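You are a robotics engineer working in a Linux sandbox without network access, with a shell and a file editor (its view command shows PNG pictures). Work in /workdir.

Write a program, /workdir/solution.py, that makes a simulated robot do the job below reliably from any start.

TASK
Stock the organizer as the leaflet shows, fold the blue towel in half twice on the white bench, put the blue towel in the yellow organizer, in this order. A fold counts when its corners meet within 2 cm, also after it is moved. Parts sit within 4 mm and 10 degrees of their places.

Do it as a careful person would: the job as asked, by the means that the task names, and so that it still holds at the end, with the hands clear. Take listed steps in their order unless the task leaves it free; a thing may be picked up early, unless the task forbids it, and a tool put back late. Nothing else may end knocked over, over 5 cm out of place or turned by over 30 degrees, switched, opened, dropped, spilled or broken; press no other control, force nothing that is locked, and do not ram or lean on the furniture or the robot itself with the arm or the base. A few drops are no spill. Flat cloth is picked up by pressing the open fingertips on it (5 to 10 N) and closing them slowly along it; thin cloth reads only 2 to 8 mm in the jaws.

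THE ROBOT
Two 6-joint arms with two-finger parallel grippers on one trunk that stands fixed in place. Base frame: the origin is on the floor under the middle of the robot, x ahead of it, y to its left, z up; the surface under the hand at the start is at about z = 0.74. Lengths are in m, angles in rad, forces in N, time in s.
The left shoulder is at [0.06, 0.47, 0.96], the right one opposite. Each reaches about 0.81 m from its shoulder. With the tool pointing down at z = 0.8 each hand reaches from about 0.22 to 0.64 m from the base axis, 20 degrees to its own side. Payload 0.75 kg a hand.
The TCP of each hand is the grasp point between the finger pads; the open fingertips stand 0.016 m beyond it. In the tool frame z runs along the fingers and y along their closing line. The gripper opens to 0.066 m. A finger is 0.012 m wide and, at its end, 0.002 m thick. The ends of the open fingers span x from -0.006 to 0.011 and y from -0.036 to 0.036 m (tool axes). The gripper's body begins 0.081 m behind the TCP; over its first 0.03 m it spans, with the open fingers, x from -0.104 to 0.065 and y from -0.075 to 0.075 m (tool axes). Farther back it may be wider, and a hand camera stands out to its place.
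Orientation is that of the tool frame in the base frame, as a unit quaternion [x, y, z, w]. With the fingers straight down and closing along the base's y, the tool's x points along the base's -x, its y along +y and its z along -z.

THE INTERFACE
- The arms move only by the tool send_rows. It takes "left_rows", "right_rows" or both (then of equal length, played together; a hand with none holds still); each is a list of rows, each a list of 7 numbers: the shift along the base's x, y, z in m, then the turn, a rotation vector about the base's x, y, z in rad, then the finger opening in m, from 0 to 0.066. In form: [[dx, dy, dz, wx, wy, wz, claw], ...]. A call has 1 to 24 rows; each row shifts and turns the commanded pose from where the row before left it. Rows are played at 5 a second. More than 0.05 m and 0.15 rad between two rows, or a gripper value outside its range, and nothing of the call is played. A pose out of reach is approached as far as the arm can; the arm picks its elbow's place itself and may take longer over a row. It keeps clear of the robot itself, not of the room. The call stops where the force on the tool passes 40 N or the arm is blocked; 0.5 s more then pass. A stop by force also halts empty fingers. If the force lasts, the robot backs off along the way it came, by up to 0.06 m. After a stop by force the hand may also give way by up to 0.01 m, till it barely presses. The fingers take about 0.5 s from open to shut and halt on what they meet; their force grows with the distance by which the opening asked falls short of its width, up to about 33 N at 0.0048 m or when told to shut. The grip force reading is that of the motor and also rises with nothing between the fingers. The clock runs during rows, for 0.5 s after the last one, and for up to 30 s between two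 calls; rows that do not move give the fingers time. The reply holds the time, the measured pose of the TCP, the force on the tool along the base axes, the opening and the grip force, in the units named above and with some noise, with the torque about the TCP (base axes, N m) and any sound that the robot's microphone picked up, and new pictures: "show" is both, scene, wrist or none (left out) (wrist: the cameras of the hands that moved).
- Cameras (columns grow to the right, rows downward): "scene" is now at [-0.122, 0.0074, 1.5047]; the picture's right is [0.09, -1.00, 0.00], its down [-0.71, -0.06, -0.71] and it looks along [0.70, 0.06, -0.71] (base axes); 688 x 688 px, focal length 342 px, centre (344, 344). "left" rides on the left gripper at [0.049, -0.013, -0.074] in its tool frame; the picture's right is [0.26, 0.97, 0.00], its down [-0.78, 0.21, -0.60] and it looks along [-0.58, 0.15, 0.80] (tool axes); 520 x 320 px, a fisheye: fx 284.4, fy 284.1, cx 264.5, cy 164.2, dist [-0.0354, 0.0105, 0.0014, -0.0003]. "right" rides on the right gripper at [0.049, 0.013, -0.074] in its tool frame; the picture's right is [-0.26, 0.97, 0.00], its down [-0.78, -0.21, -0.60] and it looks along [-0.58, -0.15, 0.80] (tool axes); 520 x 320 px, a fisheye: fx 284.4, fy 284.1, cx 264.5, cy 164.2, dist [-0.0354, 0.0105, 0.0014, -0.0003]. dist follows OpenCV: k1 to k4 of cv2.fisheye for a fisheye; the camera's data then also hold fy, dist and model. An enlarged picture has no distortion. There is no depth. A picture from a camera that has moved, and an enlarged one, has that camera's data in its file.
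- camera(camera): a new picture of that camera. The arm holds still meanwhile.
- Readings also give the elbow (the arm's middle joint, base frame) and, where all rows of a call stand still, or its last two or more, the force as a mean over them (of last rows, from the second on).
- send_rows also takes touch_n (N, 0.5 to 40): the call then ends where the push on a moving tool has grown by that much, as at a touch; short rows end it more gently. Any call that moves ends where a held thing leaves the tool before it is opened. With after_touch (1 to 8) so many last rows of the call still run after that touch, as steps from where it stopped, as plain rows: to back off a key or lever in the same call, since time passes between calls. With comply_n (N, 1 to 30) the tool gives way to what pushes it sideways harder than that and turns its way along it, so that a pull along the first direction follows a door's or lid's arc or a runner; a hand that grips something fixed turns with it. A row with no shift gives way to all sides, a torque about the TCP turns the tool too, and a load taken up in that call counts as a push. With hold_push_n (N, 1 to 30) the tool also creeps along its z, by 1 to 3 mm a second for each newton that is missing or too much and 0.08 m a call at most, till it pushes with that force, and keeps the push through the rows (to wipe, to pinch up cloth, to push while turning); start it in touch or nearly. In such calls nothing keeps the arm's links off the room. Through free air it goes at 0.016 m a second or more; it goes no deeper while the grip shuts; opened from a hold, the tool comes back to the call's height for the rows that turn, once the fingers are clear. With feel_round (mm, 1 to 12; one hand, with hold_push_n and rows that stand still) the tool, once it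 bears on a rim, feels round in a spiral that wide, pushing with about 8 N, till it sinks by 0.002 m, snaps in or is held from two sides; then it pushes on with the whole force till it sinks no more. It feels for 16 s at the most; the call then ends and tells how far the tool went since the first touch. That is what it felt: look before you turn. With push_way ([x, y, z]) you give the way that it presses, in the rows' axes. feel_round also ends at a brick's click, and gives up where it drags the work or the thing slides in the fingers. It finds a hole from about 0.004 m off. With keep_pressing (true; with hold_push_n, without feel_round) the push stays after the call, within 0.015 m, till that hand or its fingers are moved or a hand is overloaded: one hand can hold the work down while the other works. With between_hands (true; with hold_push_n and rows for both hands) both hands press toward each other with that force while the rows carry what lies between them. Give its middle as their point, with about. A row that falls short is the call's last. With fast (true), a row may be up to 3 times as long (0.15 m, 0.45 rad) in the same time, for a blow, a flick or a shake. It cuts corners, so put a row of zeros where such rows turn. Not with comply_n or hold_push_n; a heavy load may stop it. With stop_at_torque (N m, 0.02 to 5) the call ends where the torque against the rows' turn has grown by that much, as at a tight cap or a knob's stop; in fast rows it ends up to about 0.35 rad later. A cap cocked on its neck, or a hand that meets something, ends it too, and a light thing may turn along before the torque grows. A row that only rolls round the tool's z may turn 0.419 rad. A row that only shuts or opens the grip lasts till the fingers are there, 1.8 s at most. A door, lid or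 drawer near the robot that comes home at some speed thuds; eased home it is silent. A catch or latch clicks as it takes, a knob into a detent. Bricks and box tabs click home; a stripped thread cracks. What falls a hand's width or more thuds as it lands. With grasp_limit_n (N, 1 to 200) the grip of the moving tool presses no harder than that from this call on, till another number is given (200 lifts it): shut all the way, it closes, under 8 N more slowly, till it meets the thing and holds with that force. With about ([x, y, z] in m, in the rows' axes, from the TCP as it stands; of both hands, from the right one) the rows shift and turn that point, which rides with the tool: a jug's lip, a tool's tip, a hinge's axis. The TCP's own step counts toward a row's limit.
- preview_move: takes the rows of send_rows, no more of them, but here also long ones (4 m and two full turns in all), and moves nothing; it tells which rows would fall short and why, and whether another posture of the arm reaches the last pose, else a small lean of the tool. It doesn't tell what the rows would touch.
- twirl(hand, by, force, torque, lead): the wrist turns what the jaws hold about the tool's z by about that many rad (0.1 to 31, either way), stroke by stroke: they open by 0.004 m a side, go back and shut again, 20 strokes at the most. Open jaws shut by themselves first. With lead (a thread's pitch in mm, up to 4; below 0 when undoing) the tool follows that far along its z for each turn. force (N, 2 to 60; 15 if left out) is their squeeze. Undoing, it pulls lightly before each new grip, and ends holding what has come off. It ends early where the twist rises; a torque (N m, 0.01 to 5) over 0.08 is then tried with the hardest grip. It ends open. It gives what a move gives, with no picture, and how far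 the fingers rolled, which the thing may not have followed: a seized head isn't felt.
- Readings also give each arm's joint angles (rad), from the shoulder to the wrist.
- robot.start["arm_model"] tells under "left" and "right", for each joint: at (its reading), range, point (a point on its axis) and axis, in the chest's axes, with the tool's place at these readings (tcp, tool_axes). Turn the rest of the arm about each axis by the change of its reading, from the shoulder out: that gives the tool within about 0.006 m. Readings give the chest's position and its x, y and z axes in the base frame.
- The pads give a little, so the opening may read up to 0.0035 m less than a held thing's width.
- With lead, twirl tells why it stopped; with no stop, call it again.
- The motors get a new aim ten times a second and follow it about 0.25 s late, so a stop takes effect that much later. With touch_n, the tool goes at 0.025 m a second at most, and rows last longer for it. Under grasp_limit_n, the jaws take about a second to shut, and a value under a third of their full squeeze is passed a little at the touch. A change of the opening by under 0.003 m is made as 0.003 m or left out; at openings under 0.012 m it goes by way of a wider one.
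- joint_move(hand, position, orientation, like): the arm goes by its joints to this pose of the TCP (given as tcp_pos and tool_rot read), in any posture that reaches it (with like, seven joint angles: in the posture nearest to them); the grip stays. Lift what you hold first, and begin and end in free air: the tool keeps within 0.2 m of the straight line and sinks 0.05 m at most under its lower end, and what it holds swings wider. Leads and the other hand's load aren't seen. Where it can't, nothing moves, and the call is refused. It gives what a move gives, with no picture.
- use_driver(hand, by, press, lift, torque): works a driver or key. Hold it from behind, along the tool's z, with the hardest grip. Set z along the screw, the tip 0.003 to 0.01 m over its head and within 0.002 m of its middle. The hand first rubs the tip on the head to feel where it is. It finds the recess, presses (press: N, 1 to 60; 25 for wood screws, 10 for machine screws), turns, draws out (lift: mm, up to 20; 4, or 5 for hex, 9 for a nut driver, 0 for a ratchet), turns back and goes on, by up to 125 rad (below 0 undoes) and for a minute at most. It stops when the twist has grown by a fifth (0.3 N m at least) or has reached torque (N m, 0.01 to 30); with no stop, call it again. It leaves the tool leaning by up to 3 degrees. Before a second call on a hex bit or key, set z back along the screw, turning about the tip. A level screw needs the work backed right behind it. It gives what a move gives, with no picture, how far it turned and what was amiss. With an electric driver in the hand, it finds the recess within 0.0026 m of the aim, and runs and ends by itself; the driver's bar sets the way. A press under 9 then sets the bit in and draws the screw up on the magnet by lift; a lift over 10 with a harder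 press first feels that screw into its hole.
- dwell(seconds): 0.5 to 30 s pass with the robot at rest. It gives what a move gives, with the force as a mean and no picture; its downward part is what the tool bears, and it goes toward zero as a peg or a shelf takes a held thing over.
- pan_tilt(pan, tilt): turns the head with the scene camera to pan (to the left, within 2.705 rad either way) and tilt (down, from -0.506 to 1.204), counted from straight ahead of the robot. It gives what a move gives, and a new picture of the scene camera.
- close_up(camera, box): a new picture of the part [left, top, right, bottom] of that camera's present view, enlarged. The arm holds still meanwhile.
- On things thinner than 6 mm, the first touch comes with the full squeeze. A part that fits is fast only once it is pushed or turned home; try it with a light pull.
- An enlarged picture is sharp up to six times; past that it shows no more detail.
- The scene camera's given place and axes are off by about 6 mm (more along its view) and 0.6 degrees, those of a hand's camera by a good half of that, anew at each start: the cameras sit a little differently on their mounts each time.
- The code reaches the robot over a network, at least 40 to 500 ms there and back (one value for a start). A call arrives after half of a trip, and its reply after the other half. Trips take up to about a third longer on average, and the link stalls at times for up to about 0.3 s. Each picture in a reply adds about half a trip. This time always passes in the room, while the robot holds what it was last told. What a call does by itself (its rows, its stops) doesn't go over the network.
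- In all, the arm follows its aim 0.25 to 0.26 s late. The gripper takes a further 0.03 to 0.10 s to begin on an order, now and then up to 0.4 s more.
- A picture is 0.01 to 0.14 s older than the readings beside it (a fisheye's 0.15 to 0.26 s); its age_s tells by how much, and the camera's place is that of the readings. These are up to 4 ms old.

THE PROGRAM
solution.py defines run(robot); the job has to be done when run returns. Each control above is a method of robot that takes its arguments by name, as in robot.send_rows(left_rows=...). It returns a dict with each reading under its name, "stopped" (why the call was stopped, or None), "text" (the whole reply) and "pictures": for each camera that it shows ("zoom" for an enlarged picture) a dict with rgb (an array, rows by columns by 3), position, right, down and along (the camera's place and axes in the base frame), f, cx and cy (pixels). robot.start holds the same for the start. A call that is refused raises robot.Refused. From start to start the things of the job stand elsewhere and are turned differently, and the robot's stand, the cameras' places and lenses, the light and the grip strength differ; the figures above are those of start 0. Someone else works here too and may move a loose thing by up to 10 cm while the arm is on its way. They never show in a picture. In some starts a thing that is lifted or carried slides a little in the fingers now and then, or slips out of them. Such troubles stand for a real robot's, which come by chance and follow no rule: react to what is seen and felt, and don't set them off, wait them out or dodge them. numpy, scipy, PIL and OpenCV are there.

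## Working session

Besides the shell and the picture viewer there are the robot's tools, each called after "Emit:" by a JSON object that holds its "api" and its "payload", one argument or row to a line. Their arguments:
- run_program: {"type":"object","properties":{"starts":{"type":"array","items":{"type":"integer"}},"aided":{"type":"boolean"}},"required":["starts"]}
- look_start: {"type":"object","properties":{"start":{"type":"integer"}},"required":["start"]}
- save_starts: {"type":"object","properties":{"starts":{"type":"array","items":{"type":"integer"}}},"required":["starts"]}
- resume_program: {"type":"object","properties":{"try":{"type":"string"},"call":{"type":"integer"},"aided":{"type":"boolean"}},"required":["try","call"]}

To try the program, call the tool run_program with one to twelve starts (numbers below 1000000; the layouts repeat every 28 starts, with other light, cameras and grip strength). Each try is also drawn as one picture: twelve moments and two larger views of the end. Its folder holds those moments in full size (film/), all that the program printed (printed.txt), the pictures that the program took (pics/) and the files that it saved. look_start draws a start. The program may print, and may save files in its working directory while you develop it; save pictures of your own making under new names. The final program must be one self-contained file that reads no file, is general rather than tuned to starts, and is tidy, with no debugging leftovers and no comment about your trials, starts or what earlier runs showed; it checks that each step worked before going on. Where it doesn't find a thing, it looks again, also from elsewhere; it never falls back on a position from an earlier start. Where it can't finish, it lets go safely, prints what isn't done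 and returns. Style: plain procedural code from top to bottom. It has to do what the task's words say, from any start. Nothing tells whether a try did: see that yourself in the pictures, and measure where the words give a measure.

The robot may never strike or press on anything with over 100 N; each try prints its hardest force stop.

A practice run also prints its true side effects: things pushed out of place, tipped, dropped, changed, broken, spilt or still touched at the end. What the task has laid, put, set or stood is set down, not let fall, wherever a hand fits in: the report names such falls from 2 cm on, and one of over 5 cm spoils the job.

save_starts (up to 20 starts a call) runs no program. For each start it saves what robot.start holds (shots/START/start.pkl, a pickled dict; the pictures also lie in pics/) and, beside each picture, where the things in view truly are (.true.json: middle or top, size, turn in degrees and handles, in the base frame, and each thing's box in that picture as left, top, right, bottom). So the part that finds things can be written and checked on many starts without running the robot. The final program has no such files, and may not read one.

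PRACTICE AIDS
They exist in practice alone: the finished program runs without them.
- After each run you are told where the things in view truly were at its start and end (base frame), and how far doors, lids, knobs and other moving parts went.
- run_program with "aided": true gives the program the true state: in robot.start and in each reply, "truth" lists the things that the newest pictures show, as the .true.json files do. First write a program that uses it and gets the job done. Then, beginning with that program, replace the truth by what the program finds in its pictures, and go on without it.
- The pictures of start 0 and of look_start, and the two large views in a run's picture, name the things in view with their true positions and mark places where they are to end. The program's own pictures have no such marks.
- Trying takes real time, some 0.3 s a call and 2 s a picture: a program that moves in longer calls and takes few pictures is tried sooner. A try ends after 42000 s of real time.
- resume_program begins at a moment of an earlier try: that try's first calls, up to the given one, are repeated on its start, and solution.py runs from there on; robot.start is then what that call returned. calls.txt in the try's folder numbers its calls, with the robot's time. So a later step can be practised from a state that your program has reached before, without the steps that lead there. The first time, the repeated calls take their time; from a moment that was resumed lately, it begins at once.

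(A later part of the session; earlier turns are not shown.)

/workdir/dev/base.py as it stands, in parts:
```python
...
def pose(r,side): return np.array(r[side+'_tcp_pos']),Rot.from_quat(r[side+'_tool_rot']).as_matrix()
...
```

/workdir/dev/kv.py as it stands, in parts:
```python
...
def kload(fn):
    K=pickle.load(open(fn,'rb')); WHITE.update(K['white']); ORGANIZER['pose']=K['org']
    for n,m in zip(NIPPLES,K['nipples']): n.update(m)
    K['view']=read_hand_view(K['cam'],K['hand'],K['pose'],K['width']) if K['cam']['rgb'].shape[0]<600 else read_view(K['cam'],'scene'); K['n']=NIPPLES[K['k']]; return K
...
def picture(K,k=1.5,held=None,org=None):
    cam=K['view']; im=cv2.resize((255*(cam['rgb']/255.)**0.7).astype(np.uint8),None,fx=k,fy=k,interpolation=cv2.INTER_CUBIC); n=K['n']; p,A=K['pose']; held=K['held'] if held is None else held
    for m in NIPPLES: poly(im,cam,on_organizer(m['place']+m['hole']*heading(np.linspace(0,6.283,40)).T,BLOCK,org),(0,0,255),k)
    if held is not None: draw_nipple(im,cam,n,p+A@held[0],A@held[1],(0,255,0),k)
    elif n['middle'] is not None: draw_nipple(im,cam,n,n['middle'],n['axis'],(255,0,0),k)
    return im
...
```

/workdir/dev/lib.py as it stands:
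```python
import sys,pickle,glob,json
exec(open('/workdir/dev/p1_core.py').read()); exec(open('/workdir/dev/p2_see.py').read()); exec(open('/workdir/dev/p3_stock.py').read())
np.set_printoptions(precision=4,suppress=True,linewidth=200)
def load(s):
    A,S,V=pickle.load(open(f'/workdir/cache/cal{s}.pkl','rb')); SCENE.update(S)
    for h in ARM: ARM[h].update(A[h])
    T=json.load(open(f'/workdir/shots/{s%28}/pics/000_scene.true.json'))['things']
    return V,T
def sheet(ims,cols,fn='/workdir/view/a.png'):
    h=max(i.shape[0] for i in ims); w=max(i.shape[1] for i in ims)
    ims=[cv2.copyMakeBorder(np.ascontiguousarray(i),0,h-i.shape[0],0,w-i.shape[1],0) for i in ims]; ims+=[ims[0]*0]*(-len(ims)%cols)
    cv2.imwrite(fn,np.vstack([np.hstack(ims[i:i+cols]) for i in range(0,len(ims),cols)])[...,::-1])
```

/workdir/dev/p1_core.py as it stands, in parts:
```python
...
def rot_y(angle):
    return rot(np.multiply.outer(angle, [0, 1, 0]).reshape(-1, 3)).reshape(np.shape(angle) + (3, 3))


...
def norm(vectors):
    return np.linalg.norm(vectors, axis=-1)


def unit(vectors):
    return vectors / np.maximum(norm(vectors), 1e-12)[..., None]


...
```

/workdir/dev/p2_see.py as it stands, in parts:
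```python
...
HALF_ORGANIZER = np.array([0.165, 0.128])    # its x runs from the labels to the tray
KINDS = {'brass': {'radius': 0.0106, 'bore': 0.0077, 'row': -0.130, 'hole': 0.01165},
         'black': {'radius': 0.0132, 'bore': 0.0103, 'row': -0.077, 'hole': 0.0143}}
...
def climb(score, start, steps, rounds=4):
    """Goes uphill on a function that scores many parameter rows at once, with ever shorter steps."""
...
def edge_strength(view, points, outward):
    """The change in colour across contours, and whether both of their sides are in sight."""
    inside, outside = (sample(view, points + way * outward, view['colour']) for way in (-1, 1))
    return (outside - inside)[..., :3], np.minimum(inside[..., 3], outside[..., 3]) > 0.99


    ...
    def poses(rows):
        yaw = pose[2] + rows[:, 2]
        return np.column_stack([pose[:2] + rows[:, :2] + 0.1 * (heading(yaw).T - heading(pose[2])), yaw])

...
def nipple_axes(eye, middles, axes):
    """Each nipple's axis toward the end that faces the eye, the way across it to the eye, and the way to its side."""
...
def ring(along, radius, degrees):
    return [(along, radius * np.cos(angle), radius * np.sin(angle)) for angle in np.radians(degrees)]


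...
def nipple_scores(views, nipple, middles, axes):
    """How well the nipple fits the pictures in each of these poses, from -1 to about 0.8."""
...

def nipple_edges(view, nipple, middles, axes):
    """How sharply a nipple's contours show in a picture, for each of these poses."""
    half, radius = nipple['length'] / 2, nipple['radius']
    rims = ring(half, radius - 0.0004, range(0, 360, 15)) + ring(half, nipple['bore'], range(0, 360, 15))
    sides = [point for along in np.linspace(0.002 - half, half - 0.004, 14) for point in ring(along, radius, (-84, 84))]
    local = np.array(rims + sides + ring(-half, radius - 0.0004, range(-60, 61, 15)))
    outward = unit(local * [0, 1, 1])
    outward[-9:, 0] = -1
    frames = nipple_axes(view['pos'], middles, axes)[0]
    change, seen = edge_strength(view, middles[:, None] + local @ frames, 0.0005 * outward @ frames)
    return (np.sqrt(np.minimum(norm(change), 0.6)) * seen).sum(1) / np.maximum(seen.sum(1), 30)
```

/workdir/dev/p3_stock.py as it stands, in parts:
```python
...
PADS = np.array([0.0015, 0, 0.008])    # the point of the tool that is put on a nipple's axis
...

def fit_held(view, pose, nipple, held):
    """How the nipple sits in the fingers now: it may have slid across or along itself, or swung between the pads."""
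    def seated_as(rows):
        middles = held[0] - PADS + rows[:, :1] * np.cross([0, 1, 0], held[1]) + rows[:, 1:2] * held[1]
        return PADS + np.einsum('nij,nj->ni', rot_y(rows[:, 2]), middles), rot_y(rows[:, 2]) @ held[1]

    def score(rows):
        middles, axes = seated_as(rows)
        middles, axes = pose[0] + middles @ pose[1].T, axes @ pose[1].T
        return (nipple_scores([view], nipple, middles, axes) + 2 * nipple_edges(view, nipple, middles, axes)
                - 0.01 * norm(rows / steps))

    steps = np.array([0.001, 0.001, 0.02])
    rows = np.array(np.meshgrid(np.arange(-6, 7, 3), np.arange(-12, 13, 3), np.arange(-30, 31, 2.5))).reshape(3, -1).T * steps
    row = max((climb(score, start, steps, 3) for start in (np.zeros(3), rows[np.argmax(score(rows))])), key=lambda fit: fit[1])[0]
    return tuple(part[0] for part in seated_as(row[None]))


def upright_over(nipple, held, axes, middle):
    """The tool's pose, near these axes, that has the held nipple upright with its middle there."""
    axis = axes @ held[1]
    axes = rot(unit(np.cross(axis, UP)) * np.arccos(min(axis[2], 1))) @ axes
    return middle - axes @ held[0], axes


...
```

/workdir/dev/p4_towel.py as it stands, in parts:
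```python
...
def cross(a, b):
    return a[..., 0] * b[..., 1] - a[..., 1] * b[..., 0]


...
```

```bash
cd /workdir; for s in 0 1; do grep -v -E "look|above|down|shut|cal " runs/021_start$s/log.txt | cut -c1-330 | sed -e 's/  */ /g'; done
```

```text
86 FOUND {'pose': array([0.4673, 0.0221, 0.1413])} {'pose': array([ 0.746, -0.056, 0. ])} ['0.72', '0.77', '0.66', '0.69', '0.74', '0.75', '0.68', '0.85', '0.69', '0.71', '0.78', '0.65']
86 MOVE 4 in brass nipple right cost 0.0 tilt 0.00
118 trial 0 0 A c 0.24 [1.7, 1.4, -1.4] dheld [-2.3, 0.0, -1.1] [1.4 0. 0. ] T(tilt 1 foot 789)
120 at [0.2, -0.2, 5.0] [0.2, -0.2, 5.0]
139 felt [0.8, -1.6, -21.2] dt 19.8 [ -5.7 -13.6 6.7] ["right joints allow a turn about the tool's z of: [2.793, -3.142]", 'the right tool went since the first touch: [-0.0005, -0.0013, -0.0014]']
139 T(tilt 2 foot 744) [[0.462, 0.026, 0.755]]
142 trial 2.5 0 A c 0.13 None dheld [-0.0, 0.0, -1.3] [0.6 0. 0. ] T(tilt 1 foot 780)
144 at [1.3, 0.3, 9.1] [2.4, -0.7, 8.3]
163 felt [3.5, 4.8, -2.4] dt 18.4 [ -7.3 -16.2 5.9] ["right joints allow a turn about the tool's z of: [2.793, -3.142]", 'the right tool went since the first touch: [0.0001, 0.0055, -0.0019]']
163 T(tilt 1 foot 764) [[0.462, 0.026, 0.755]]
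165 trial 0 3 B c 0.20 [0.5, -0.2, 0.5] dheld [0.3, 0.0, -2.2] [-0.9 0. -0. ] T(tilt 1 foot 783)
168 at [-1.8, 1.7, 6.5] [-0.1, 1.8, 6.9]
169 plain [1.9, 3.3, -1.3]
188 felt [-1.3, -1.9, -21.3] dt 20.5 [ -4.9 -13. 4.7] ["right joints allow a turn about the tool's z of: [2.793, -3.142]", 'the right tool went since the first touch: [-0.0045, -0.0055, -0.0012]']
188 T(tilt 3 foot 744) [[0.462, 0.026, 0.755]]
191 trial -2 -2 C c 0.18 [-0.4, -0.2, -0.4] dheld [0.2, 0.0, -1.5] [2.9 0. 0.1] T(tilt 4 foot 783)
194 at [-5.0, -0.6, 8.4] [-2.1, -2.1, 8.4]
214 felt [1.1, -3.0, -22.0] dt 19.6 [ 6.6 16.3 9.6] ["right joints allow a turn about the tool's z of: [2.967, -3.142]", 'the right tool went since the first touch: [-0.0017, -0.0061, -0.002]']
214 T(tilt 5 foot 744) [[0.462, 0.026, 0.755]]
216 MOVE 2 in brass nipple right cost 0.7 tilt 0.30
233 trial 0 0 A c 0.36 [2.6, 0.9, -2.1] dheld [-1.4, 0.0, -1.4] [-0.5 0. 0.2] T(tilt 1 foot 790)
237 at [-1.6, 0.2, 4.3] [1.0, 0.5, 4.6]
256 felt [-0.1, 2.4, -20.0] dt 19.2 [ 2.2 -2.6 7.1] ["right joints allow a turn about the tool's z of: [2.793, -3.142]", 'the right tool went since the first touch: [-0.0026, -0.0006, -0.0001]']
256 T(tilt 2 foot 744) [[0.462, 0.028, 0.755]]
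258 trial 2.5 0 A c 0.42 [-4.7, -2.5, 0.3] dheld [0.8, 0.0, -2.3] [ 0.5 0. -0.2] T(tilt 1 foot 772)
261 at [1.1, 1.4, 9.1] [2.0, 1.0, 9.0]
277 STOP stopped in row 3 (right hand): it sank and bears again, or is held from two sides; the com
277 felt [-2.1, 0.6, -18.8] dt 16.0 [0.4 0.1 2.4] ["right joints allow a turn about the tool's z of: [2.967, -3.142]", 'the right tool went since the first touch: [-0.0054, -0.0008, -0.0202]', 'stopped in row 3 (right hand): it sank and bears again, or is held from two sides; the commanded pose is now the measured one']
277 T(tilt 2 foot 744) [[0.457, 0.025, 0.755]]
280 trial 0 3 B c 0.36 [-0.9, -0.2, -0.2] dheld [-0.6, 0.0, 0.4] [-0.8 0. 0.3] T(tilt 2 foot 789)
282 at [-0.5, 2.5, 9.8] [-0.5, 2.5, 9.8]
283 plain [-1.0, 0.3, -6.2]
302 felt [0.1, 1.8, -20.3] dt 19.9 [ -1.3 -11.9 9.3] ["right joints allow a turn about the tool's z of: [2.967, -3.142]", 'the right tool went since the first touch: [0.0, 0.0004, -0.0005]']
302 T(tilt 1 foot 744) [[0.457, 0.025, 0.755]]
304 trial -2 -2 C c 0.38 [-0.8, 0.1, 0.0] dheld [-0.6, 0.0, 0.2] [-2.2 0. 0.8] T(tilt 1 foot 779)
307 at [-4.2, -0.5, 5.4] [-2.8, -2.5, 5.8]
324 STOP stopped in row 3 (right hand): it sank and bears again, or is held from two sides; the com
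324 felt [-0.6, 0.9, -18.4] dt 16.4 [ 4.6 9.3 -1. ] ["right joints allow a turn about the tool's z of: [2.793, -3.142]", 'the right tool went since the first touch: [-0.0038, -0.0057, -0.0183]', 'stopped in row 3 (right hand): it sank and bears again, or is held from two sides; the commanded pose is now the measured one']
324 T(tilt 7 foot 746) [[0.456, 0.026, 0.755]]
326 MOVE 4 in black nipple right cost 0.0 tilt 0.00
344 trial 0 0 A c 0.28 [-2.7, -0.4, -0.9] dheld [-1.3, 0.0, -0.2] [0. 0. 0.] T(tilt 0 foot 786)
346 at [0.6, 0.9, 5.5] [0.6, 0.9, 5.5]
365 felt [1.6, 1.3, -22.1] dt 19.4 [10.5 14.1 7.7] ["right joints allow a turn about the tool's z of: [2.967, -2.967]", 'the right tool went since the first touch: [0.0009, 0.0, -0.0016]']
365 T(tilt 1 foot 744) [[0.455, 0.026, 0.755]]
368 trial 2.5 0 A c 0.31 [0.0, 0.0, 0.3] dheld [0.7, 0.0, -2.8] [0. 0. 0.] T(tilt 1 foot 787)
370 at [2.6, -1.6, 10.3] [1.8, -0.8, 8.2]
390 felt [2.6, 0.9, -21.6] dt 20.0 [ 8.7 14.4 7. ] ["right joints allow a turn about the tool's z of: [2.967, -2.967]", 'the right tool went since the first touch: [0.0005, -0.0003, -0.0019]']
390 T(tilt 2 foot 744) [[0.456, 0.026, 0.755]]
393 trial 0 3 B c 0.31 [0.3, 0.2, -0.3] dheld [-1.5, 0.0, -1.5] [0.6 0. 0. ] T(tilt 1 foot 785)
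396 at [1.7, 1.1, 10.7] [-0.6, 2.3, 9.4]
397 plain [-0.2, 3.1, -0.3]
407 STOP stopped in row 3 (right hand): it sank and bears again, or is held from two sides; the com
407 felt [1.5, -0.2, -20.7] dt 11.5 [0.9 1.3 1.4] ["right joints allow a turn about the tool's z of: [2.967, -2.967]", 'the right tool went since the first touch: [0.0014, -0.0037, -0.0207]', 'stopped in row 3 (right hand): it sank and bears again, or is held from two sides; the commanded pose is now the measured one']
407 T(tilt 0 foot 744) [[0.456, 0.026, 0.755]]
410 trial -2 -2 C c 0.34 [0.0, -0.1, 0.2] dheld [0.4, 0.0, -1.5] [0.3 0. 0. ] T(tilt 1 foot 790)
414 at [-0.3, -3.5, 10.9] [-2.4, -2.1, 7.8]
432 felt [4.3, 6.3, -3.5] dt 18.2 [10.5 14.1 11. ] ["right joints allow a turn about the tool's z of: [2.967, -2.967]", 'the right tool went since the first touch: [0.0034, 0.0049, -0.0036]']
432 T(tilt 8 foot 761) [[0.456, 0.026, 0.755]]
83 FOUND {'pose': array([ 0.4378, -0.0529, 0.08 ])} {'pose': array([ 0.6789, -0.1853, -0.1396])} ['0.69', '0.75', '0.77', '0.68', '0.73', '0.75', '0.71', '0.60', '0.56', '0.66', '0.74', '0.76']
83 MOVE 4 in black nipple right cost 0.0 tilt 0.00
111 trial 0 0 A c 0.42 [0.0, 0.7, -0.2] dheld [-0.1, 0.0, -0.7] [0.6 0. 0. ] T(tilt 1 foot 784)
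114 at [-0.9, -3.4, 3.4] [0.3, -0.4, 3.0]
134 felt [1.6, 4.0, -21.0] dt 19.9 [ 2.5 -2.3 5.2] ["right joints allow a turn about the tool's z of: [2.967, -3.142]", 'the right tool went since the first touch: [0.0001, 0.0032, -0.0017]']
134 T(tilt 3 foot 744) [[0.446, -0.05, 0.755]]
136 trial 2.5 0 A c 0.41 [0.2, -0.3, 0.5] dheld [0.6, 0.0, -2.8] [-1.7 0. 0. ] T(tilt 2 foot 785)
140 at [0.5, 0.5, 8.5] [3.4, 0.8, 7.3]
158 felt [8.3, 5.9, -2.0] dt 18.4 [-3.1 0.1 8.6] ["right joints allow a turn about the tool's z of: [2.967, -2.967]", 'the right tool went since the first touch: [0.003, 0.004, -0.0028]']
158 T(tilt 2 foot 764) [[0.446, -0.05, 0.755]]
160 trial 0 3 B c 0.46 [-0.1, -0.0, -0.1] dheld [-0.4, 0.0, -2.2] [-0.9 0. 0. ] T(tilt 2 foot 783)
163 at [0.6, 0.5, 6.9] [0.9, 2.7, 7.0]
164 plain [2.2, 4.3, -3.2]
183 felt [5.2, 7.2, -21.7] dt 20.3 [ -6.7 -13.3 5.8] ["right joints allow a turn about the tool's z of: [2.967, -3.142]", 'the right tool went since the first touch: [0.0025, 0.0037, -0.0019]']
183 T(tilt 6 foot 744) [[0.446, -0.05, 0.755]]
185 trial -2 -2 C c 0.41 [-0.2, 0.4, 0.3] dheld [4.7, 0.0, -4.0] [-6.3 0. 0.6] T(tilt 7 foot 783)
187 at [-2.8, -1.8, 7.3] [-2.8, -1.8, 7.3]
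206 felt [4.3, 3.7, -4.0] dt 18.8 [0.2 5.2 9. ] ["right joints allow a turn about the tool's z of: [2.967, -2.967]", 'the right tool went since the first touch: [0.0016, -0.0006, -0.0046]']
206 T(tilt 1 foot 764) [[0.446, -0.05, 0.755]]
209 MOVE 3.5 in brass nipple right cost 0.0 tilt 0.00
225 trial 0 0 A c 0.35 [0.0, 1.2, 0.4] dheld [0.4, 0.0, -0.5] [0.3 0. 0. ] T(tilt 0 foot 783)
228 at [1.4, 0.2, 6.0] [0.2, 0.1, 5.1]
248 felt [2.4, 4.6, -21.6] dt 20.0 [ 2.1 9.4 10.7] ["right joints allow a turn about the tool's z of: [3.142, -2.967]", 'the right tool went since the first touch: [0.003, 0.0051, -0.0025]']
248 T(tilt 5 foot 744) [[0.446, -0.05, 0.755]]
250 trial 2.5 0 A c 0.38 [0.4, -0.3, 0.2] dheld [0.3, 0.0, -5.0] [0. 0. 0.] T(tilt 4 foot 783)
254 at [2.6, -2.6, 7.3] [3.5, -0.0, 6.2]
265 STOP stopped in row 3 (right hand): it sank and bears again, or is held from two sides; the com
265 felt [1.2, 1.3, -18.6] dt 11.5 [2.8 3.8 2.7] ["right joints allow a turn about the tool's z of: [3.142, -2.967]", 'the right tool went since the first touch: [-0.0031, -0.0001, -0.0215]', 'stopped in row 3 (right hand): it sank and bears again, or is held from two sides; the commanded pose is now the measured one']
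265 T(tilt 1 foot 744) [[0.446, -0.05, 0.755]]
268 trial 0 3 B c 0.38 [0.3, -0.0, 0.3] dheld [-0.1, 0.0, -1.2] [0.3 0. 0. ] T(tilt 2 foot 789)
270 at [0.1, 3.3, 8.4] [0.1, 3.3, 8.4]
271 plain [-0.8, 1.2, -5.9]
290 felt [-0.1, 5.7, -20.2] dt 20.0 [ 1.6 -2.1 5.4] ["right joints allow a turn about the tool's z of: [2.967, -2.967]", 'the right tool went since the first touch: [-0.0003, 0.004, -0.003]']
290 T(tilt 6 foot 744) [[0.446, -0.05, 0.755]]
292 trial -2 -2 C c 0.42 [0.1, 0.2, -0.2] dheld [0.0, 0.0, -1.3] [-2.6 0. 0. ] T(tilt 5 foot 785)
295 at [-4.0, -3.5, 8.2] [-2.6, -2.9, 8.1]
304 STOP stopped in row 3 (right hand): it sank and bears again, or is held from two sides; the com
304 felt [5.1, 8.6, -20.2] dt 8.8 [2.5 4.7 3. ] ["right joints allow a turn about the tool's z of: [3.142, -2.967]", 'the right tool went since the first touch: [0.0016, 0.004, -0.0207]', 'stopped in row 3 (right hand): it sank and bears again, or is held from two sides; the commanded pose is now the measured one']
304 T(tilt 7 foot 744) [[0.446, -0.05, 0.755]]
306 MOVE 2 in black nipple right cost 0.0 tilt 0.00
323 trial 0 0 A c 0.48 [0.7, 1.8, 0.2] dheld [-3.5, 0.0, 1.0] [5.2 0. 0.2] T(tilt 1 foot 782)
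327 at [0.6, 1.8, 5.6] [-0.7, 0.0, 5.1]
335 STOP stopped in row 3 (right hand): it sank and bears again, or is held from two sides; the com
335 felt [1.7, 4.2, -4.3] dt 7.5 [4.4 6.4 0.4] ["right joints allow a turn about the tool's z of: [2.967, -2.967]", 'the right tool went since the first touch: [0.0006, 0.0015, -0.0012]', 'stopped in row 3 (right hand): it sank and bears again, or is held from two sides; the commanded pose is now the measured one']
335 T(tilt 9 foot 760) [[0.446, -0.05, 0.755]]
337 trial 2.5 0 A c 0.52 [0.5, -0.0, -0.0] dheld [1.2, 0.0, -2.4] [-0.3 0. -0. ] T(tilt 9 foot 789)
342 at [-2.4, -2.6, 4.2] [1.5, 0.6, 4.9]
357 STOP stopped in row 3 (right hand): it sank and bears again, or is held from two sides; the com
357 felt [-1.4, 0.8, -21.4] dt 14.4 [ 8.8 14.9 2.9] ["right joints allow a turn about the tool's z of: [2.967, -2.967]", 'the right tool went since the first touch: [-0.0039, 0.0005, -0.0206]', 'stopped in row 3 (right hand): it sank and bears again, or is held from two sides; the commanded pose is now the measured one']
357 T(tilt 4 foot 744) [[0.446, -0.05, 0.755]]
359 trial 0 3 B c 0.50 [-0.1, -0.1, 0.0] dheld [-2.1, 0.0, -1.1] [2.3 0. 0.2] T(tilt 3 foot 791)
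362 at [-0.8, 5.7, 12.7] [0.1, 2.8, 11.6]
364 plain [-1.9, -1.8, -1.5]
382 STOP stopped in row 3 (right hand): it sank and bears again, or is held from two sides; the com
382 felt [1.5, 0.8, -22.8] dt 20.0 [10.5 18.3 3.5] ["right joints allow a turn about the tool's z of: [2.967, -2.967]", 'the right tool went since the first touch: [0.0036, 0.002, -0.0211]', 'stopped in row 3 (right hand): it sank and bears again, or is held from two sides; the commanded pose is now the measured one']
382 T(tilt 1 foot 746) [[0.446, -0.05, 0.755]]
384 trial -2 -2 C c 0.48 [0.1, 0.1, -0.2] dheld [0.3, 0.0, -3.7] [3.1 0. 0.5] T(tilt 1 foot 796)
389 at [-2.2, -0.7, 14.3] [-2.4, -2.3, 7.3]
397 STOP stopped in row 3 (right hand): it sank and bears again, or is held from two sides; the com
397 felt [0.6, 3.4, -19.6] dt 8.1 [12. 18.5 3.5] ["right joints allow a turn about the tool's z of: [2.967, -2.967]", 'the right tool went since the first touch: [0.0012, 0.0029, -0.0183]', 'stopped in row 3 (right hand): it sank and bears again, or is held from two sides; the commanded pose is now the measured one']
397 T(tilt 6 foot 745) [[0.446, -0.05, 0.755]]
```

```bash
cd /workdir; for s in 2 7; do grep -E "MOVE|trial|plain|felt|STOP" runs/021_start$s/log.txt | grep -v "it sank and bears again, or is held from two sides; the com$" | sed -e 's/\["right joints.*//' -e 's/\["left joints.*//' -e 's/  */ /g' | cut -c1-150; done; grep -h -E "look|above|down|shut" runs/021_start[27]/log.txt | sed -e 's/  */ /g' | cut -c1-120
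```

```text
81 MOVE 3.5 in brass nipple right cost 0.1 tilt 0.00
120 trial 0 0 A c 0.34 [0.7, 1.2, -0.6] dheld [-0.8, 0.0, -0.8] [1.7 0. 0. ] T(tilt 1 foot 785)
143 felt [4.3, 6.2, -21.5] dt 19.5 [0.3 0.1 7.4] 
145 trial 2.5 0 A c 0.33 [0.0, 0.1, 0.4] dheld [0.7, 0.0, -2.0] [-3.2 0. -0. ] T(tilt 5 foot 785)
166 felt [3.0, 3.5, -22.0] dt 19.3 [3.3 4. 1.2] 
168 trial 0 3 B c 0.33 [-0.0, 0.3, 0.3] dheld [-0.3, 0.0, -1.0] [-1.7 0. 0.1] T(tilt 0 foot 793)
174 plain [0.8, 3.2, -1.9]
192 felt [3.5, -0.5, -23.7] dt 20.0 [3.4 4.6 2. ] 
194 trial -2 -2 C c 0.34 [0.0, -0.3, -0.3] dheld [0.0, 0.0, -3.0] [ 0.9 0. -0. ] T(tilt 1 foot 795)
214 felt [-1.2, -2.4, -5.1] dt 17.9 [ 6.6 17.8 10.5] 
217 MOVE 1.5 in black nipple right cost 2.7 tilt 0.30
234 trial 0 0 A c 0.35 None dheld [-1.4, 0.0, -0.6] [ 1.6 0. -0.5] T(tilt 1 foot 782)
256 felt [0.4, 5.3, -21.6] dt 19.3 [ -5.8 -13.1 7.5] 
258 trial 2.5 0 A c 0.31 [-1.5, 2.3, 0.9] dheld [-0.8, 0.0, -0.3] [ 2.2 0. -0.6] T(tilt 2 foot 775)
265 felt [3.0, 3.3, -21.5] dt 4.5 [11. 16.2 1.5] 
267 trial 0 3 B c 0.26 None dheld [-0.5, 0.0, 0.6] [ 0.6 0. -0.1] T(tilt 3 foot 788)
271 plain [0.6, 3.8, 1.4]
290 felt [-2.7, 10.4, -23.6] dt 20.2 [21. 20.6 7.5] 
292 trial -2 -2 C c 0.02 None dheld [2.0, 0.0, -2.8] [-0.6 0. 0.1] T(tilt 1 foot 783)
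313 felt [-7.2, 7.2, -3.2] dt 18.0 [-13.3 -24. 10.4] 
316 MOVE 3.5 in black nipple right cost 0.0 tilt 0.00
332 trial 0 0 A c 0.27 [-9.6, 10.6, -0.1] dheld [-2.5, 0.0, -0.9] [2.3 0. 0.1] T(tilt 1 foot 786)
355 felt [-1.6, 5.5, 16.8] dt 17.0 [-14. -14. 5.9] 
356 trial 2.5 0 A c 0.31 [0.1, 0.1, 0.1] dheld [-1.0, 0.0, -2.9] [4. 0. 0.3] T(tilt 3 foot 784)
381 felt [-1.0, 0.3, -22.4] dt 20.1 [ -9.8 -17.4 6.7] 
384 trial 0 3 B c 0.32 [0.0, 0.1, -0.0] dheld [0.4, 0.0, -3.8] [5.1 0. 0.8] T(tilt 5 foot 777)
388 plain [1.6, 3.9, 0.8]
406 felt [1.1, -2.8, -19.6] dt 19.5 [3.5 3.2 2.2] 
408 trial -2 -2 C c 0.28 [0.3, -0.3, 0.4] dheld [-0.9, 0.0, 0.1] [0.3 0. 0.1] T(tilt 2 foot 788)
429 felt [4.2, 2.4, -20.8] dt 19.3 [13.9 14. 10.5] 
78 MOVE 3.5 in black nipple right cost 0.7 tilt 0.42
105 trial 0 0 A c 0.38 [-1.6, -0.7, 0.8] dheld [-0.5, 0.0, 1.9] [0. 0. 0.] T(tilt 1 foot 782)
127 felt [6.7, 0.6, -2.7] dt 18.2 [-2.2 1.4 5.9] 
129 trial 2.5 0 A c 0.38 [0.5, -0.1, 0.2] dheld [-1.9, 0.0, -0.7] [ 3.2 0. -1.3] T(tilt 4 foot 780)
149 felt [10.5, -4.3, -2.8] dt 17.8 [14.9 12.8 7.1] 
150 trial 0 3 B c 0.39 [-0.1, 0.0, 0.4] dheld [-0.4, 0.0, -1.7] [-0.5 0. 0.2] T(tilt 2 foot 778)
154 plain [1.5, 5.5, -1.5]
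170 felt [5.9, 10.5, -2.5] dt 18.3 [ 4.3 8.4 10.5] 
172 trial -2 -2 C c 0.39 [0.0, 0.0, -0.2] dheld [0.4, 0.0, -1.4] [-2.4 0. 1. ] T(tilt 2 foot 778)
190 felt [1.4, 17.7, -2.8] dt 15.5 [-12.3 -11.8 10.1] 
193 MOVE 4 in brass nipple right cost 0.0 tilt 0.00
206 trial 0 0 A c 0.37 [-0.8, -1.1, -0.2] dheld [0.4, 0.0, 1.0] [ 0.3 0. -0. ] T(tilt 0 foot 781)
231 felt [5.5, 7.5, -20.9] dt 19.7 [-2.5 -0.6 9. ] 
233 trial 2.5 0 A c 0.34 [0.2, 0.1, 1.5] dheld [0.4, 0.0, -0.5] [-4.6 0. 0.2] T(tilt 7 foot 778)
254 felt [15.3, 6.2, -4.3] dt 19.4 [ 2.3 6.6 10.2] 
256 trial 0 3 B c 0.39 [0.2, 0.2, -0.3] dheld [2.3, 0.0, -4.5] [-1.4 0. 0.1] T(tilt 3 foot 782)
261 plain [2.1, 4.2, -0.6]
280 felt [4.3, 1.2, -22.3] dt 20.7 [1.6 8.1 7.4] 
282 trial -2 -2 C c 0.38 [0.5, -1.1, 0.1] dheld [0.2, 0.0, -1.3] [-0.3 0. 0. ] T(tilt 1 foot 784)
303 felt [5.5, 6.7, -6.3] dt 18.1 [11.8 14.3 11.9] 
305 MOVE 1.5 in brass nipple right cost 1.4 tilt 0.00
321 trial 0 0 A c 0.42 [-0.8, -2.0, 1.2] dheld [-0.1, 0.0, -0.0] [0.9 0. 0. ] T(tilt 1 foot 779)
344 felt [-5.2, -1.8, -20.2] dt 18.8 [ -7.1 -27.7 8.9] 
346 trial 2.5 0 A c 0.41 [-9.7, 1.4, 0.5] dheld [-0.0, 0.0, -1.5] [2. 0. 0.1] T(tilt 2 foot 775)
366 felt [6.9, -3.0, -1.3] dt 18.2 [-5.4 -2. 4.5] 
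368 trial 0 3 B c 0.41 [0.2, -0.1, 0.6] dheld [-7.1, 0.0, -7.6] [-6. 0. 0.] T(tilt 16 foot 775)
372 plain [0.3, 1.7, 1.9]
380 felt [-0.4, 0.3, -5.3] dt 9.0 [5.8 8.8 1.9] 
381 trial -2 -2 C c 0.40 [-0.4, 0.3, -0.5] dheld [5.3, 0.0, 2.4] [17.3 0. 1.7] T(tilt 22 foot 781)
384 STOP stopped in row 1 (right hand): the force on the tool passed its limit at 40 N (the reading
404 felt [3.2, 4.3, -11.3] dt 17.4 [ 9.3 14.2 0.4] ['right hand out of reach, approached as far as the arm can: row 3 (row 3: joint 2 at its end (1 is
107 look score 0.73 sharp 0.54 [1.0, 2.5] [0.2, -0.1] back [45]
110 above [-1.0, 0.7, 24.9]
113 down [1.3, -0.1, 2.6]
116 shut w 0.0202 [1.9, 0.4, 35.6] [ 0. -0.006 -1. ]
221 look score 0.76 sharp 0.47 [3.0, -0.5] [0.8, -0.1] back [45]
224 above [-2.3, 0.6, 21.8]
228 down [0.4, 0.4, 3.2]
230 shut w 0.0253 [6.8, 0.3, 19.9] [-0.305 -0.003 -0.952]
321 look score 0.73 sharp 0.46 [0.5, -0.5] [0.6, -0.1] back [45]
324 above [0.4, -1.4, 22.4]
326 down [1.7, -0.6, 1.0]
328 shut w 0.0253 [1.1, 0.6, 34.7] [ 0.004 -0.009 -1. ]
97 look score 0.63 sharp 0.51 [-1.5, 0.0] [0.5, 0.2] back [45]
100 above [-0.4, -0.1, 21.2]
101 down [-1.0, 0.3, 2.5]
102 shut w 0.0253 [12.8, -0.3, 33.6] [-0.411 -0.001 -0.911]
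196 look score 0.71 sharp 0.57 [-0.5, 0.5] [-0.3, -0.2] back [45]
199 above [-0.5, 0.6, 23.4]
200 down [-0.9, -1.2, 2.1]
203 shut w 0.0202 [2.3, -0.6, 37.9] [-0.007 -0. -1. ]
310 look score 0.81 sharp 0.58 [-2.0, -0.5] [0.3, 0.0] back [45]
313 above [0.4, 0.3, 22.8]
314 down [0.3, 0.1, 0.5]
316 shut w 0.0198 [1.4, 0.2, 17.4] [ 0.001 -0.004 -1. ]
```

```bash
cd /workdir; ls runs/021_start1/k*over* | tr '\n' ' '; ls runs/021_start2/k*over* | tr '\n' ' '; python3 - <<'E'
exec(open('/workdir/dev/kv.py').read().split("if __name__")[0])
ims=[]
for run,i in (('021_start1',8),('021_start2',8),('021_start2',0),('021_start2',4),('021_start7',0),('021_start0',0)):
    fn=sorted(glob.glob(f'runs/{run}/k*_over.pkl'))[i]; K=kload(fn)
    a=picture(K,3)[:620,480:1060]; b=cv2.resize((255*(K['view']['rgb']/255.)**0.7).astype(np.uint8),None,fx=3,fy=3,interpolation=cv2.INTER_CUBIC)[:620,480:1060]
    ims.append(a)
sheet(ims,3)
E
```

```text
runs/021_start1/k002_over.pkl runs/021_start1/k004_over.pkl runs/021_start1/k006_over.pkl runs/021_start1/k008_over.pkl runs/021_start1/k012_over.pkl runs/021_start1/k014_over.pkl runs/021_start1/k016_over.pkl runs/021_start1/k018_over.pkl runs/021_start1/k022_over.pkl runs/021_start1/k024_over.pkl runs/021_start1/k026_over.pkl runs/021_start1/k028_over.pkl runs/021_start2/k002_over.pkl runs/021_start2/k004_over.pkl runs/021_start2/k006_over.pkl runs/021_start2/k008_over.pkl runs/021_start2/k012_over.pkl runs/021_start2/k014_over.pkl runs/021_start2/k016_over.pkl runs/021_start2/k018_over.pkl runs/021_start2/k022_over.pkl runs/021_start2/k024_over.pkl runs/021_start2/k026_over.pkl runs/021_start2/k028_over.pkl 
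```

View /workdir/view/a.png

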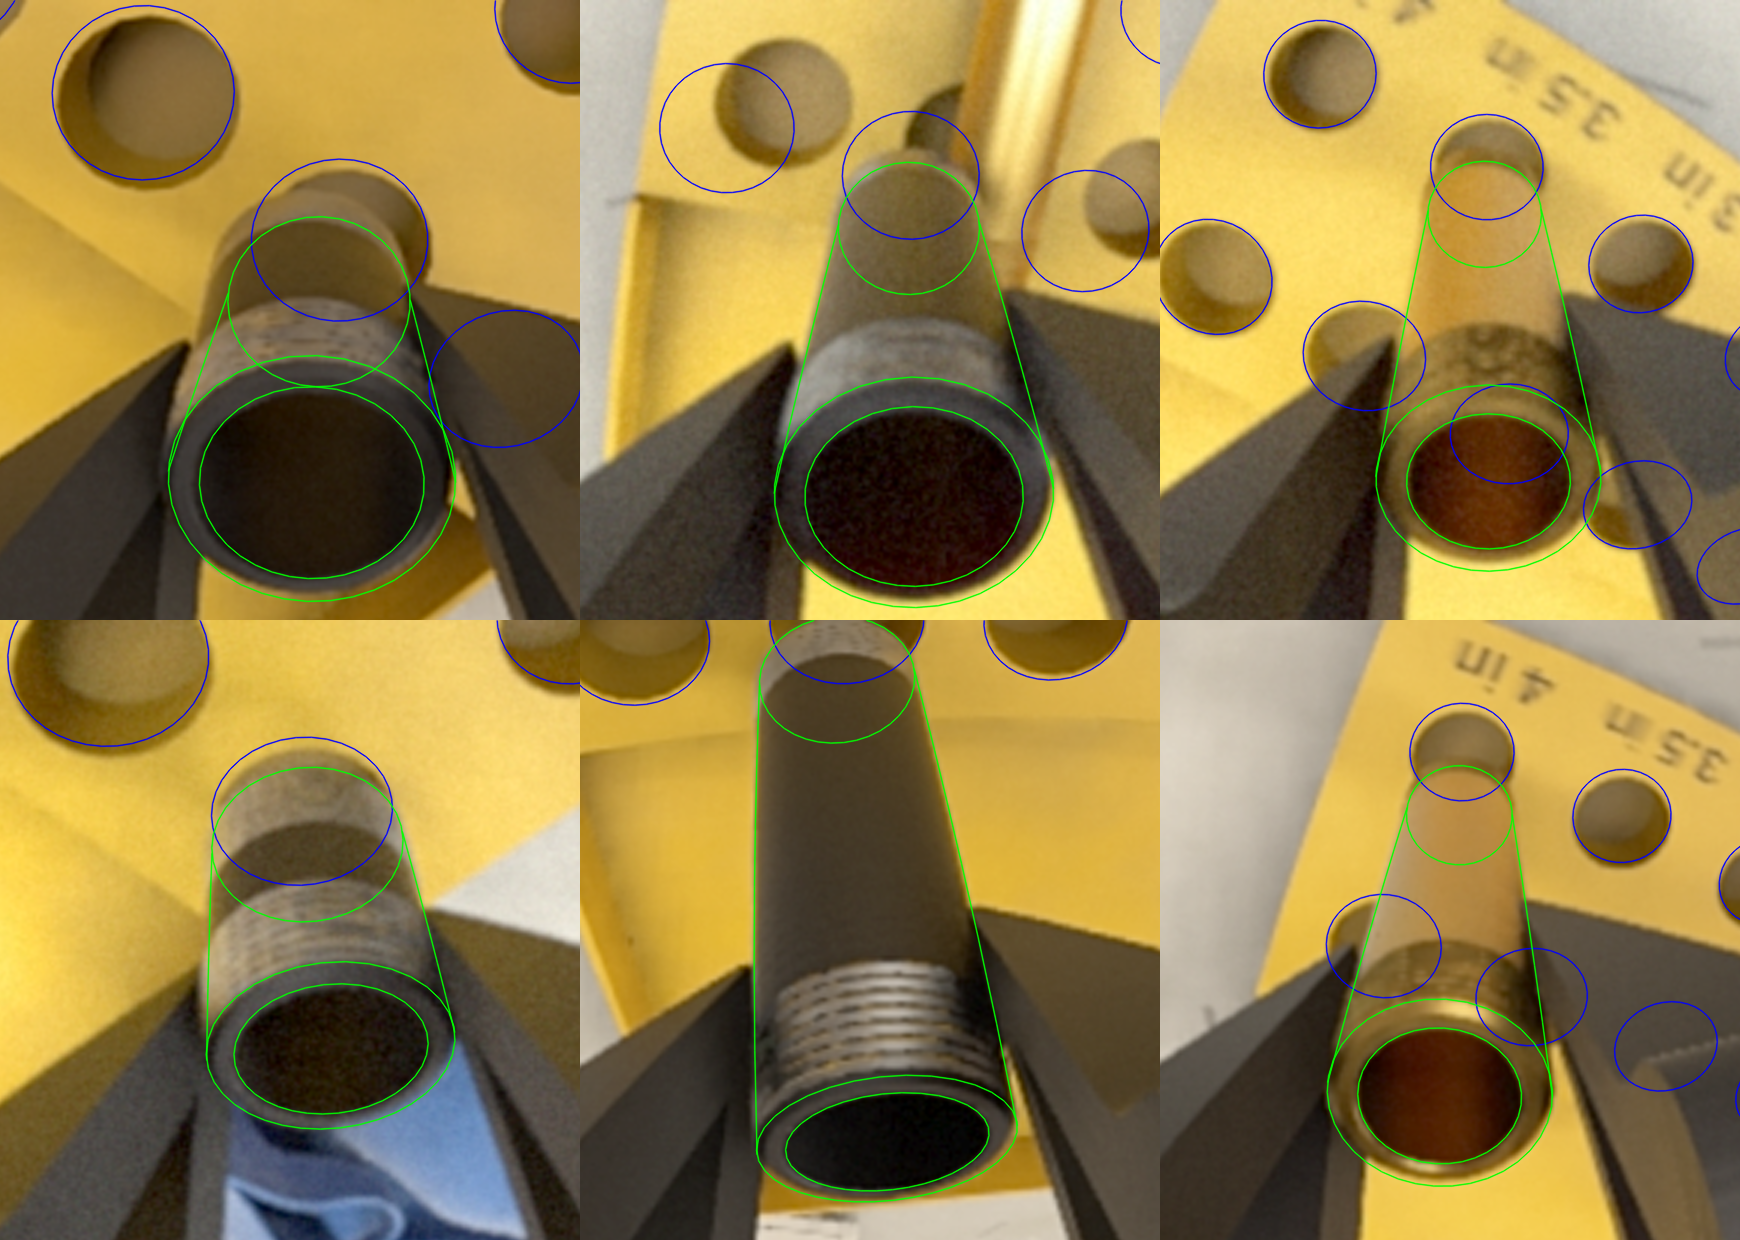

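```bash
cd /workdir; python3 - <<'E'
p='/workdir/dev/p2_see.py'; s=open(p).read()
a=s.index('def nipple_edges(')
s=s[:a]+'''def nipple_edges(view, nipple, middles, axes):
    """How sharply a nipple's rims, the ends of its threads and its sides show in a picture, for each of these poses."""
    half, radius, front = nipple['length'] / 2, nipple['radius'], range(-60, 61, 10)
    arcs = np.array(ring(half, radius - 0.0004, range(0, 360, 15)) + ring(half, nipple['bore'], range(0, 360, 15))
                    + ring(half - THREAD, radius, front) + ring(THREAD - half, radius, front) + ring(-half, radius - 0.0004, front))
    sides = np.vstack([ring(along, radius, (-80, 80)) for along in np.linspace(0.002 - half, half - 0.004, 14)])
    frames = nipple_axes(view['pos'], middles, axes)[0]
    points = middles[:, None] + np.vstack([arcs, sides]) @ frames
    tangents = np.vstack([np.cross([1, 0, 0], arcs), 0 * sides + [1, 0, 0]]) @ frames
    change, seen = edge_strength(view, points, 0.0005 * unit(np.cross(tangents, points - view['pos'])))
    return (np.sqrt(np.minimum(norm(change), 0.6)) * seen).sum(1) / np.maximum(seen.sum(1), 30)
'''
s=s.replace("KINDS = {'brass'","THREAD = 0.0138                              # the length of a nipple's threaded ends\nKINDS = {'brass'")
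open(p,'w').write(s)
p='/workdir/dev/p3_stock.py'; s=open(p).read()
a=s.index('def fit_held('); b=s.index('def upright_over(')
s=s[:a]+'''def fit_held(view, pose, nipple, held):
    """How the nipple sits in the fingers now: it may have slid along or across itself, or swung between the pads."""
    def sitting(rows):
        middles = held[0] - PADS + rows[:, :3] @ [np.cross([0, 1, 0], held[1]), [0, 1, 0], held[1]]
        return PADS + np.einsum('nij,nj->ni', rot_y(rows[:, 3]), middles), rot_y(rows[:, 3]) @ held[1]

    def score(rows):
        middles, axes = sitting(rows)
        middles, axes = pose[0] + middles @ pose[1].T, axes @ pose[1].T
        return (0.5 * nipple_scores([view], nipple, middles, axes) + 2 * nipple_edges(view, nipple, middles, axes)
                - 0.02 * np.log1p(np.abs(rows / steps)).sum(1))

    steps = np.array([0.001, 0.0005, 0.001, 0.01])
    rows = np.array(np.meshgrid(np.arange(-6, 7, 2), 0, np.arange(-12, 13, 2), np.arange(-60, 61, 4))).reshape(4, -1).T * steps
    starts = [np.zeros(4), *rows[np.argsort(-score(rows))[:4]]]
    row = max((climb(score, start, steps, 3) for start in starts), key=lambda fit: fit[1])[0]
    return tuple(part[0] for part in sitting(row[None]))


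'''+s[b:]
open(p,'w').write(s)
E
cat > dev/v9.py <<'E'
exec(open('/workdir/dev/kv.py').read().split("if __name__")[0])
import time
if os.environ.get('TH') if (os:=__import__('os')) else 0: THREAD=float(os.environ['TH'])
ims=[]; R=[]
for run in sys.argv[1].split(','):
  prev=None
  for fn in sorted(glob.glob(f'runs/{run}/k*.pkl')):
    tag=fn[:-4].split('_')[-1]
    if tag=='shut':
        K=kload(fn); n=K['n']; p,A=K['pose']; prev=((n['middle']-p)@A*[1,0,1],unit(n['axis']@A*[1,0,1])); first=True; continue
    if tag!='over': continue
    K=kload(fn); n=K['n']; p,A=K['pose']; t=time.time()
    if K['width']<0.01: continue
    h=fit_held(K['view'],K['pose'],n,prev); dt=time.time()-t
    foot=lambda h:h[0]-n['length']/2*h[1]
    T=min([t for t in K['truth'] if 'nipple' in t['name']],key=lambda t:norm(np.array(t['centre'])-p-A@h[0]))
    my=np.degrees(np.arccos(min(1,(A@h[1])[2]))); e=nipple_edges(K['view'],n,(p+A@h[0])[None],(A@h[1])[None])[0]; R.append((first,my-T['tilt'],e))
    if abs(my-T['tilt'])>1.6 or len(sys.argv)>2 and sys.argv[2]=='all':
        print(run[-8:],fn[-13:-4],first,n['name'][:12],'dfoot',((foot(h)-foot(prev))*1e3).round(1),'mytilt %.1f true %d  e %.2f'%(my,T['tilt'],e))
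        ims.append(picture(K,3,h)[:620,480:1060])
    prev=h; first=False
R=np.array(R); print(len(R),'rms',np.sqrt((R[:,1]**2).mean()).round(2),'first',np.sqrt((R[R[:,0]>0,1]**2).mean()).round(2),'edge',R[:,2].mean().round(4),'dt',round(dt,2))
if ims: sheet(ims[:6],3)
E
python3 dev/v9.py 021_start0,021_start1,021_start2,021_start7,019_start0,019_start5; for th in 0.0125 0.0131 0.0145 0.015; do TH=$th python3 dev/v9.py 021_start0,021_start1 | tail -1; done;  python3 dev/v9.py 021_start0,021_start1 | tail -1
```

```text
1_start2 k018_over False 1.5 in black dfoot [-0.1 -0.1 -1. ] mytilt 2.9 true 1  e 0.48
1_start7 k014_over False 4 in brass n dfoot [12.6  0.2 -2.9] mytilt 9.3 true 7  e 0.53
1_start7 k026_over False 1.5 in brass dfoot [-12.4  -0.1  -3.6] mytilt 22.6 true 16  e 0.59
1_start7 k028_over False 1.5 in brass dfoot [-4.9  0.  -3.4] mytilt 38.8 true 22  e 0.60
9_start0 k034_over True 3.5 in brass dfoot [ 5.1 -0.2 -3.4] mytilt 5.0 true 1  e 0.58
9_start5 k024_over True 2.5 in brass dfoot [0.3 0.  1. ] mytilt 5.0 true 3  e 0.55
74 rms 2.26 first 0.93 edge 0.5096 dt 0.53
24 rms 0.84 first 0.46 edge 0.4992 dt 0.51
24 rms 0.65 first 0.51 edge 0.501 dt 0.47
24 rms 0.75 first 0.63 edge 0.4902 dt 0.65
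24 rms 1.17 first 0.62 edge 0.4789 dt 0.5
24 rms 0.6 first 0.56 edge 0.4983 dt 0.6
```

```bash
cd /workdir; sed -i 's/THREAD = 0.0138/THREAD = 0.0129/' dev/p2_see.py; python3 dev/v9.py 021_start0,021_start1,021_start2,021_start7,019_start0,019_start5,019_start7,019_start8
```

```text
1_start0 k018_over False 2 in brass n dfoot [ 0.7  0.1 -0.5] mytilt 2.8 true 1  e 0.53
1_start1 k024_over False 2 in black n dfoot [ 1.3 -0.5 -0.5] mytilt 7.3 true 9  e 0.50
1_start7 k014_over False 4 in brass n dfoot [13.1  0.2 -2.7] mytilt 9.4 true 7  e 0.53
1_start7 k026_over False 1.5 in brass dfoot [-11.4   0.   -3.1] mytilt 20.4 true 16  e 0.59
1_start7 k028_over False 1.5 in brass dfoot [-5.9 -0.2 -3.9] mytilt 39.0 true 22  e 0.60
9_start0 k034_over True 3.5 in brass dfoot [ 3.9 -0.1 -2.6] mytilt 3.4 true 1  e 0.60
9_start5 k076_over True 3 in black n dfoot [ 1.4  0.2 -0.1] mytilt 6.0 true 3  e 0.68
9_start7 k046_over True 2 in black n dfoot [-0.7  0.4 -0.2] mytilt 1.6 true 0  e 0.58
98 rms 1.94 first 0.78 edge 0.5237 dt 0.52
```

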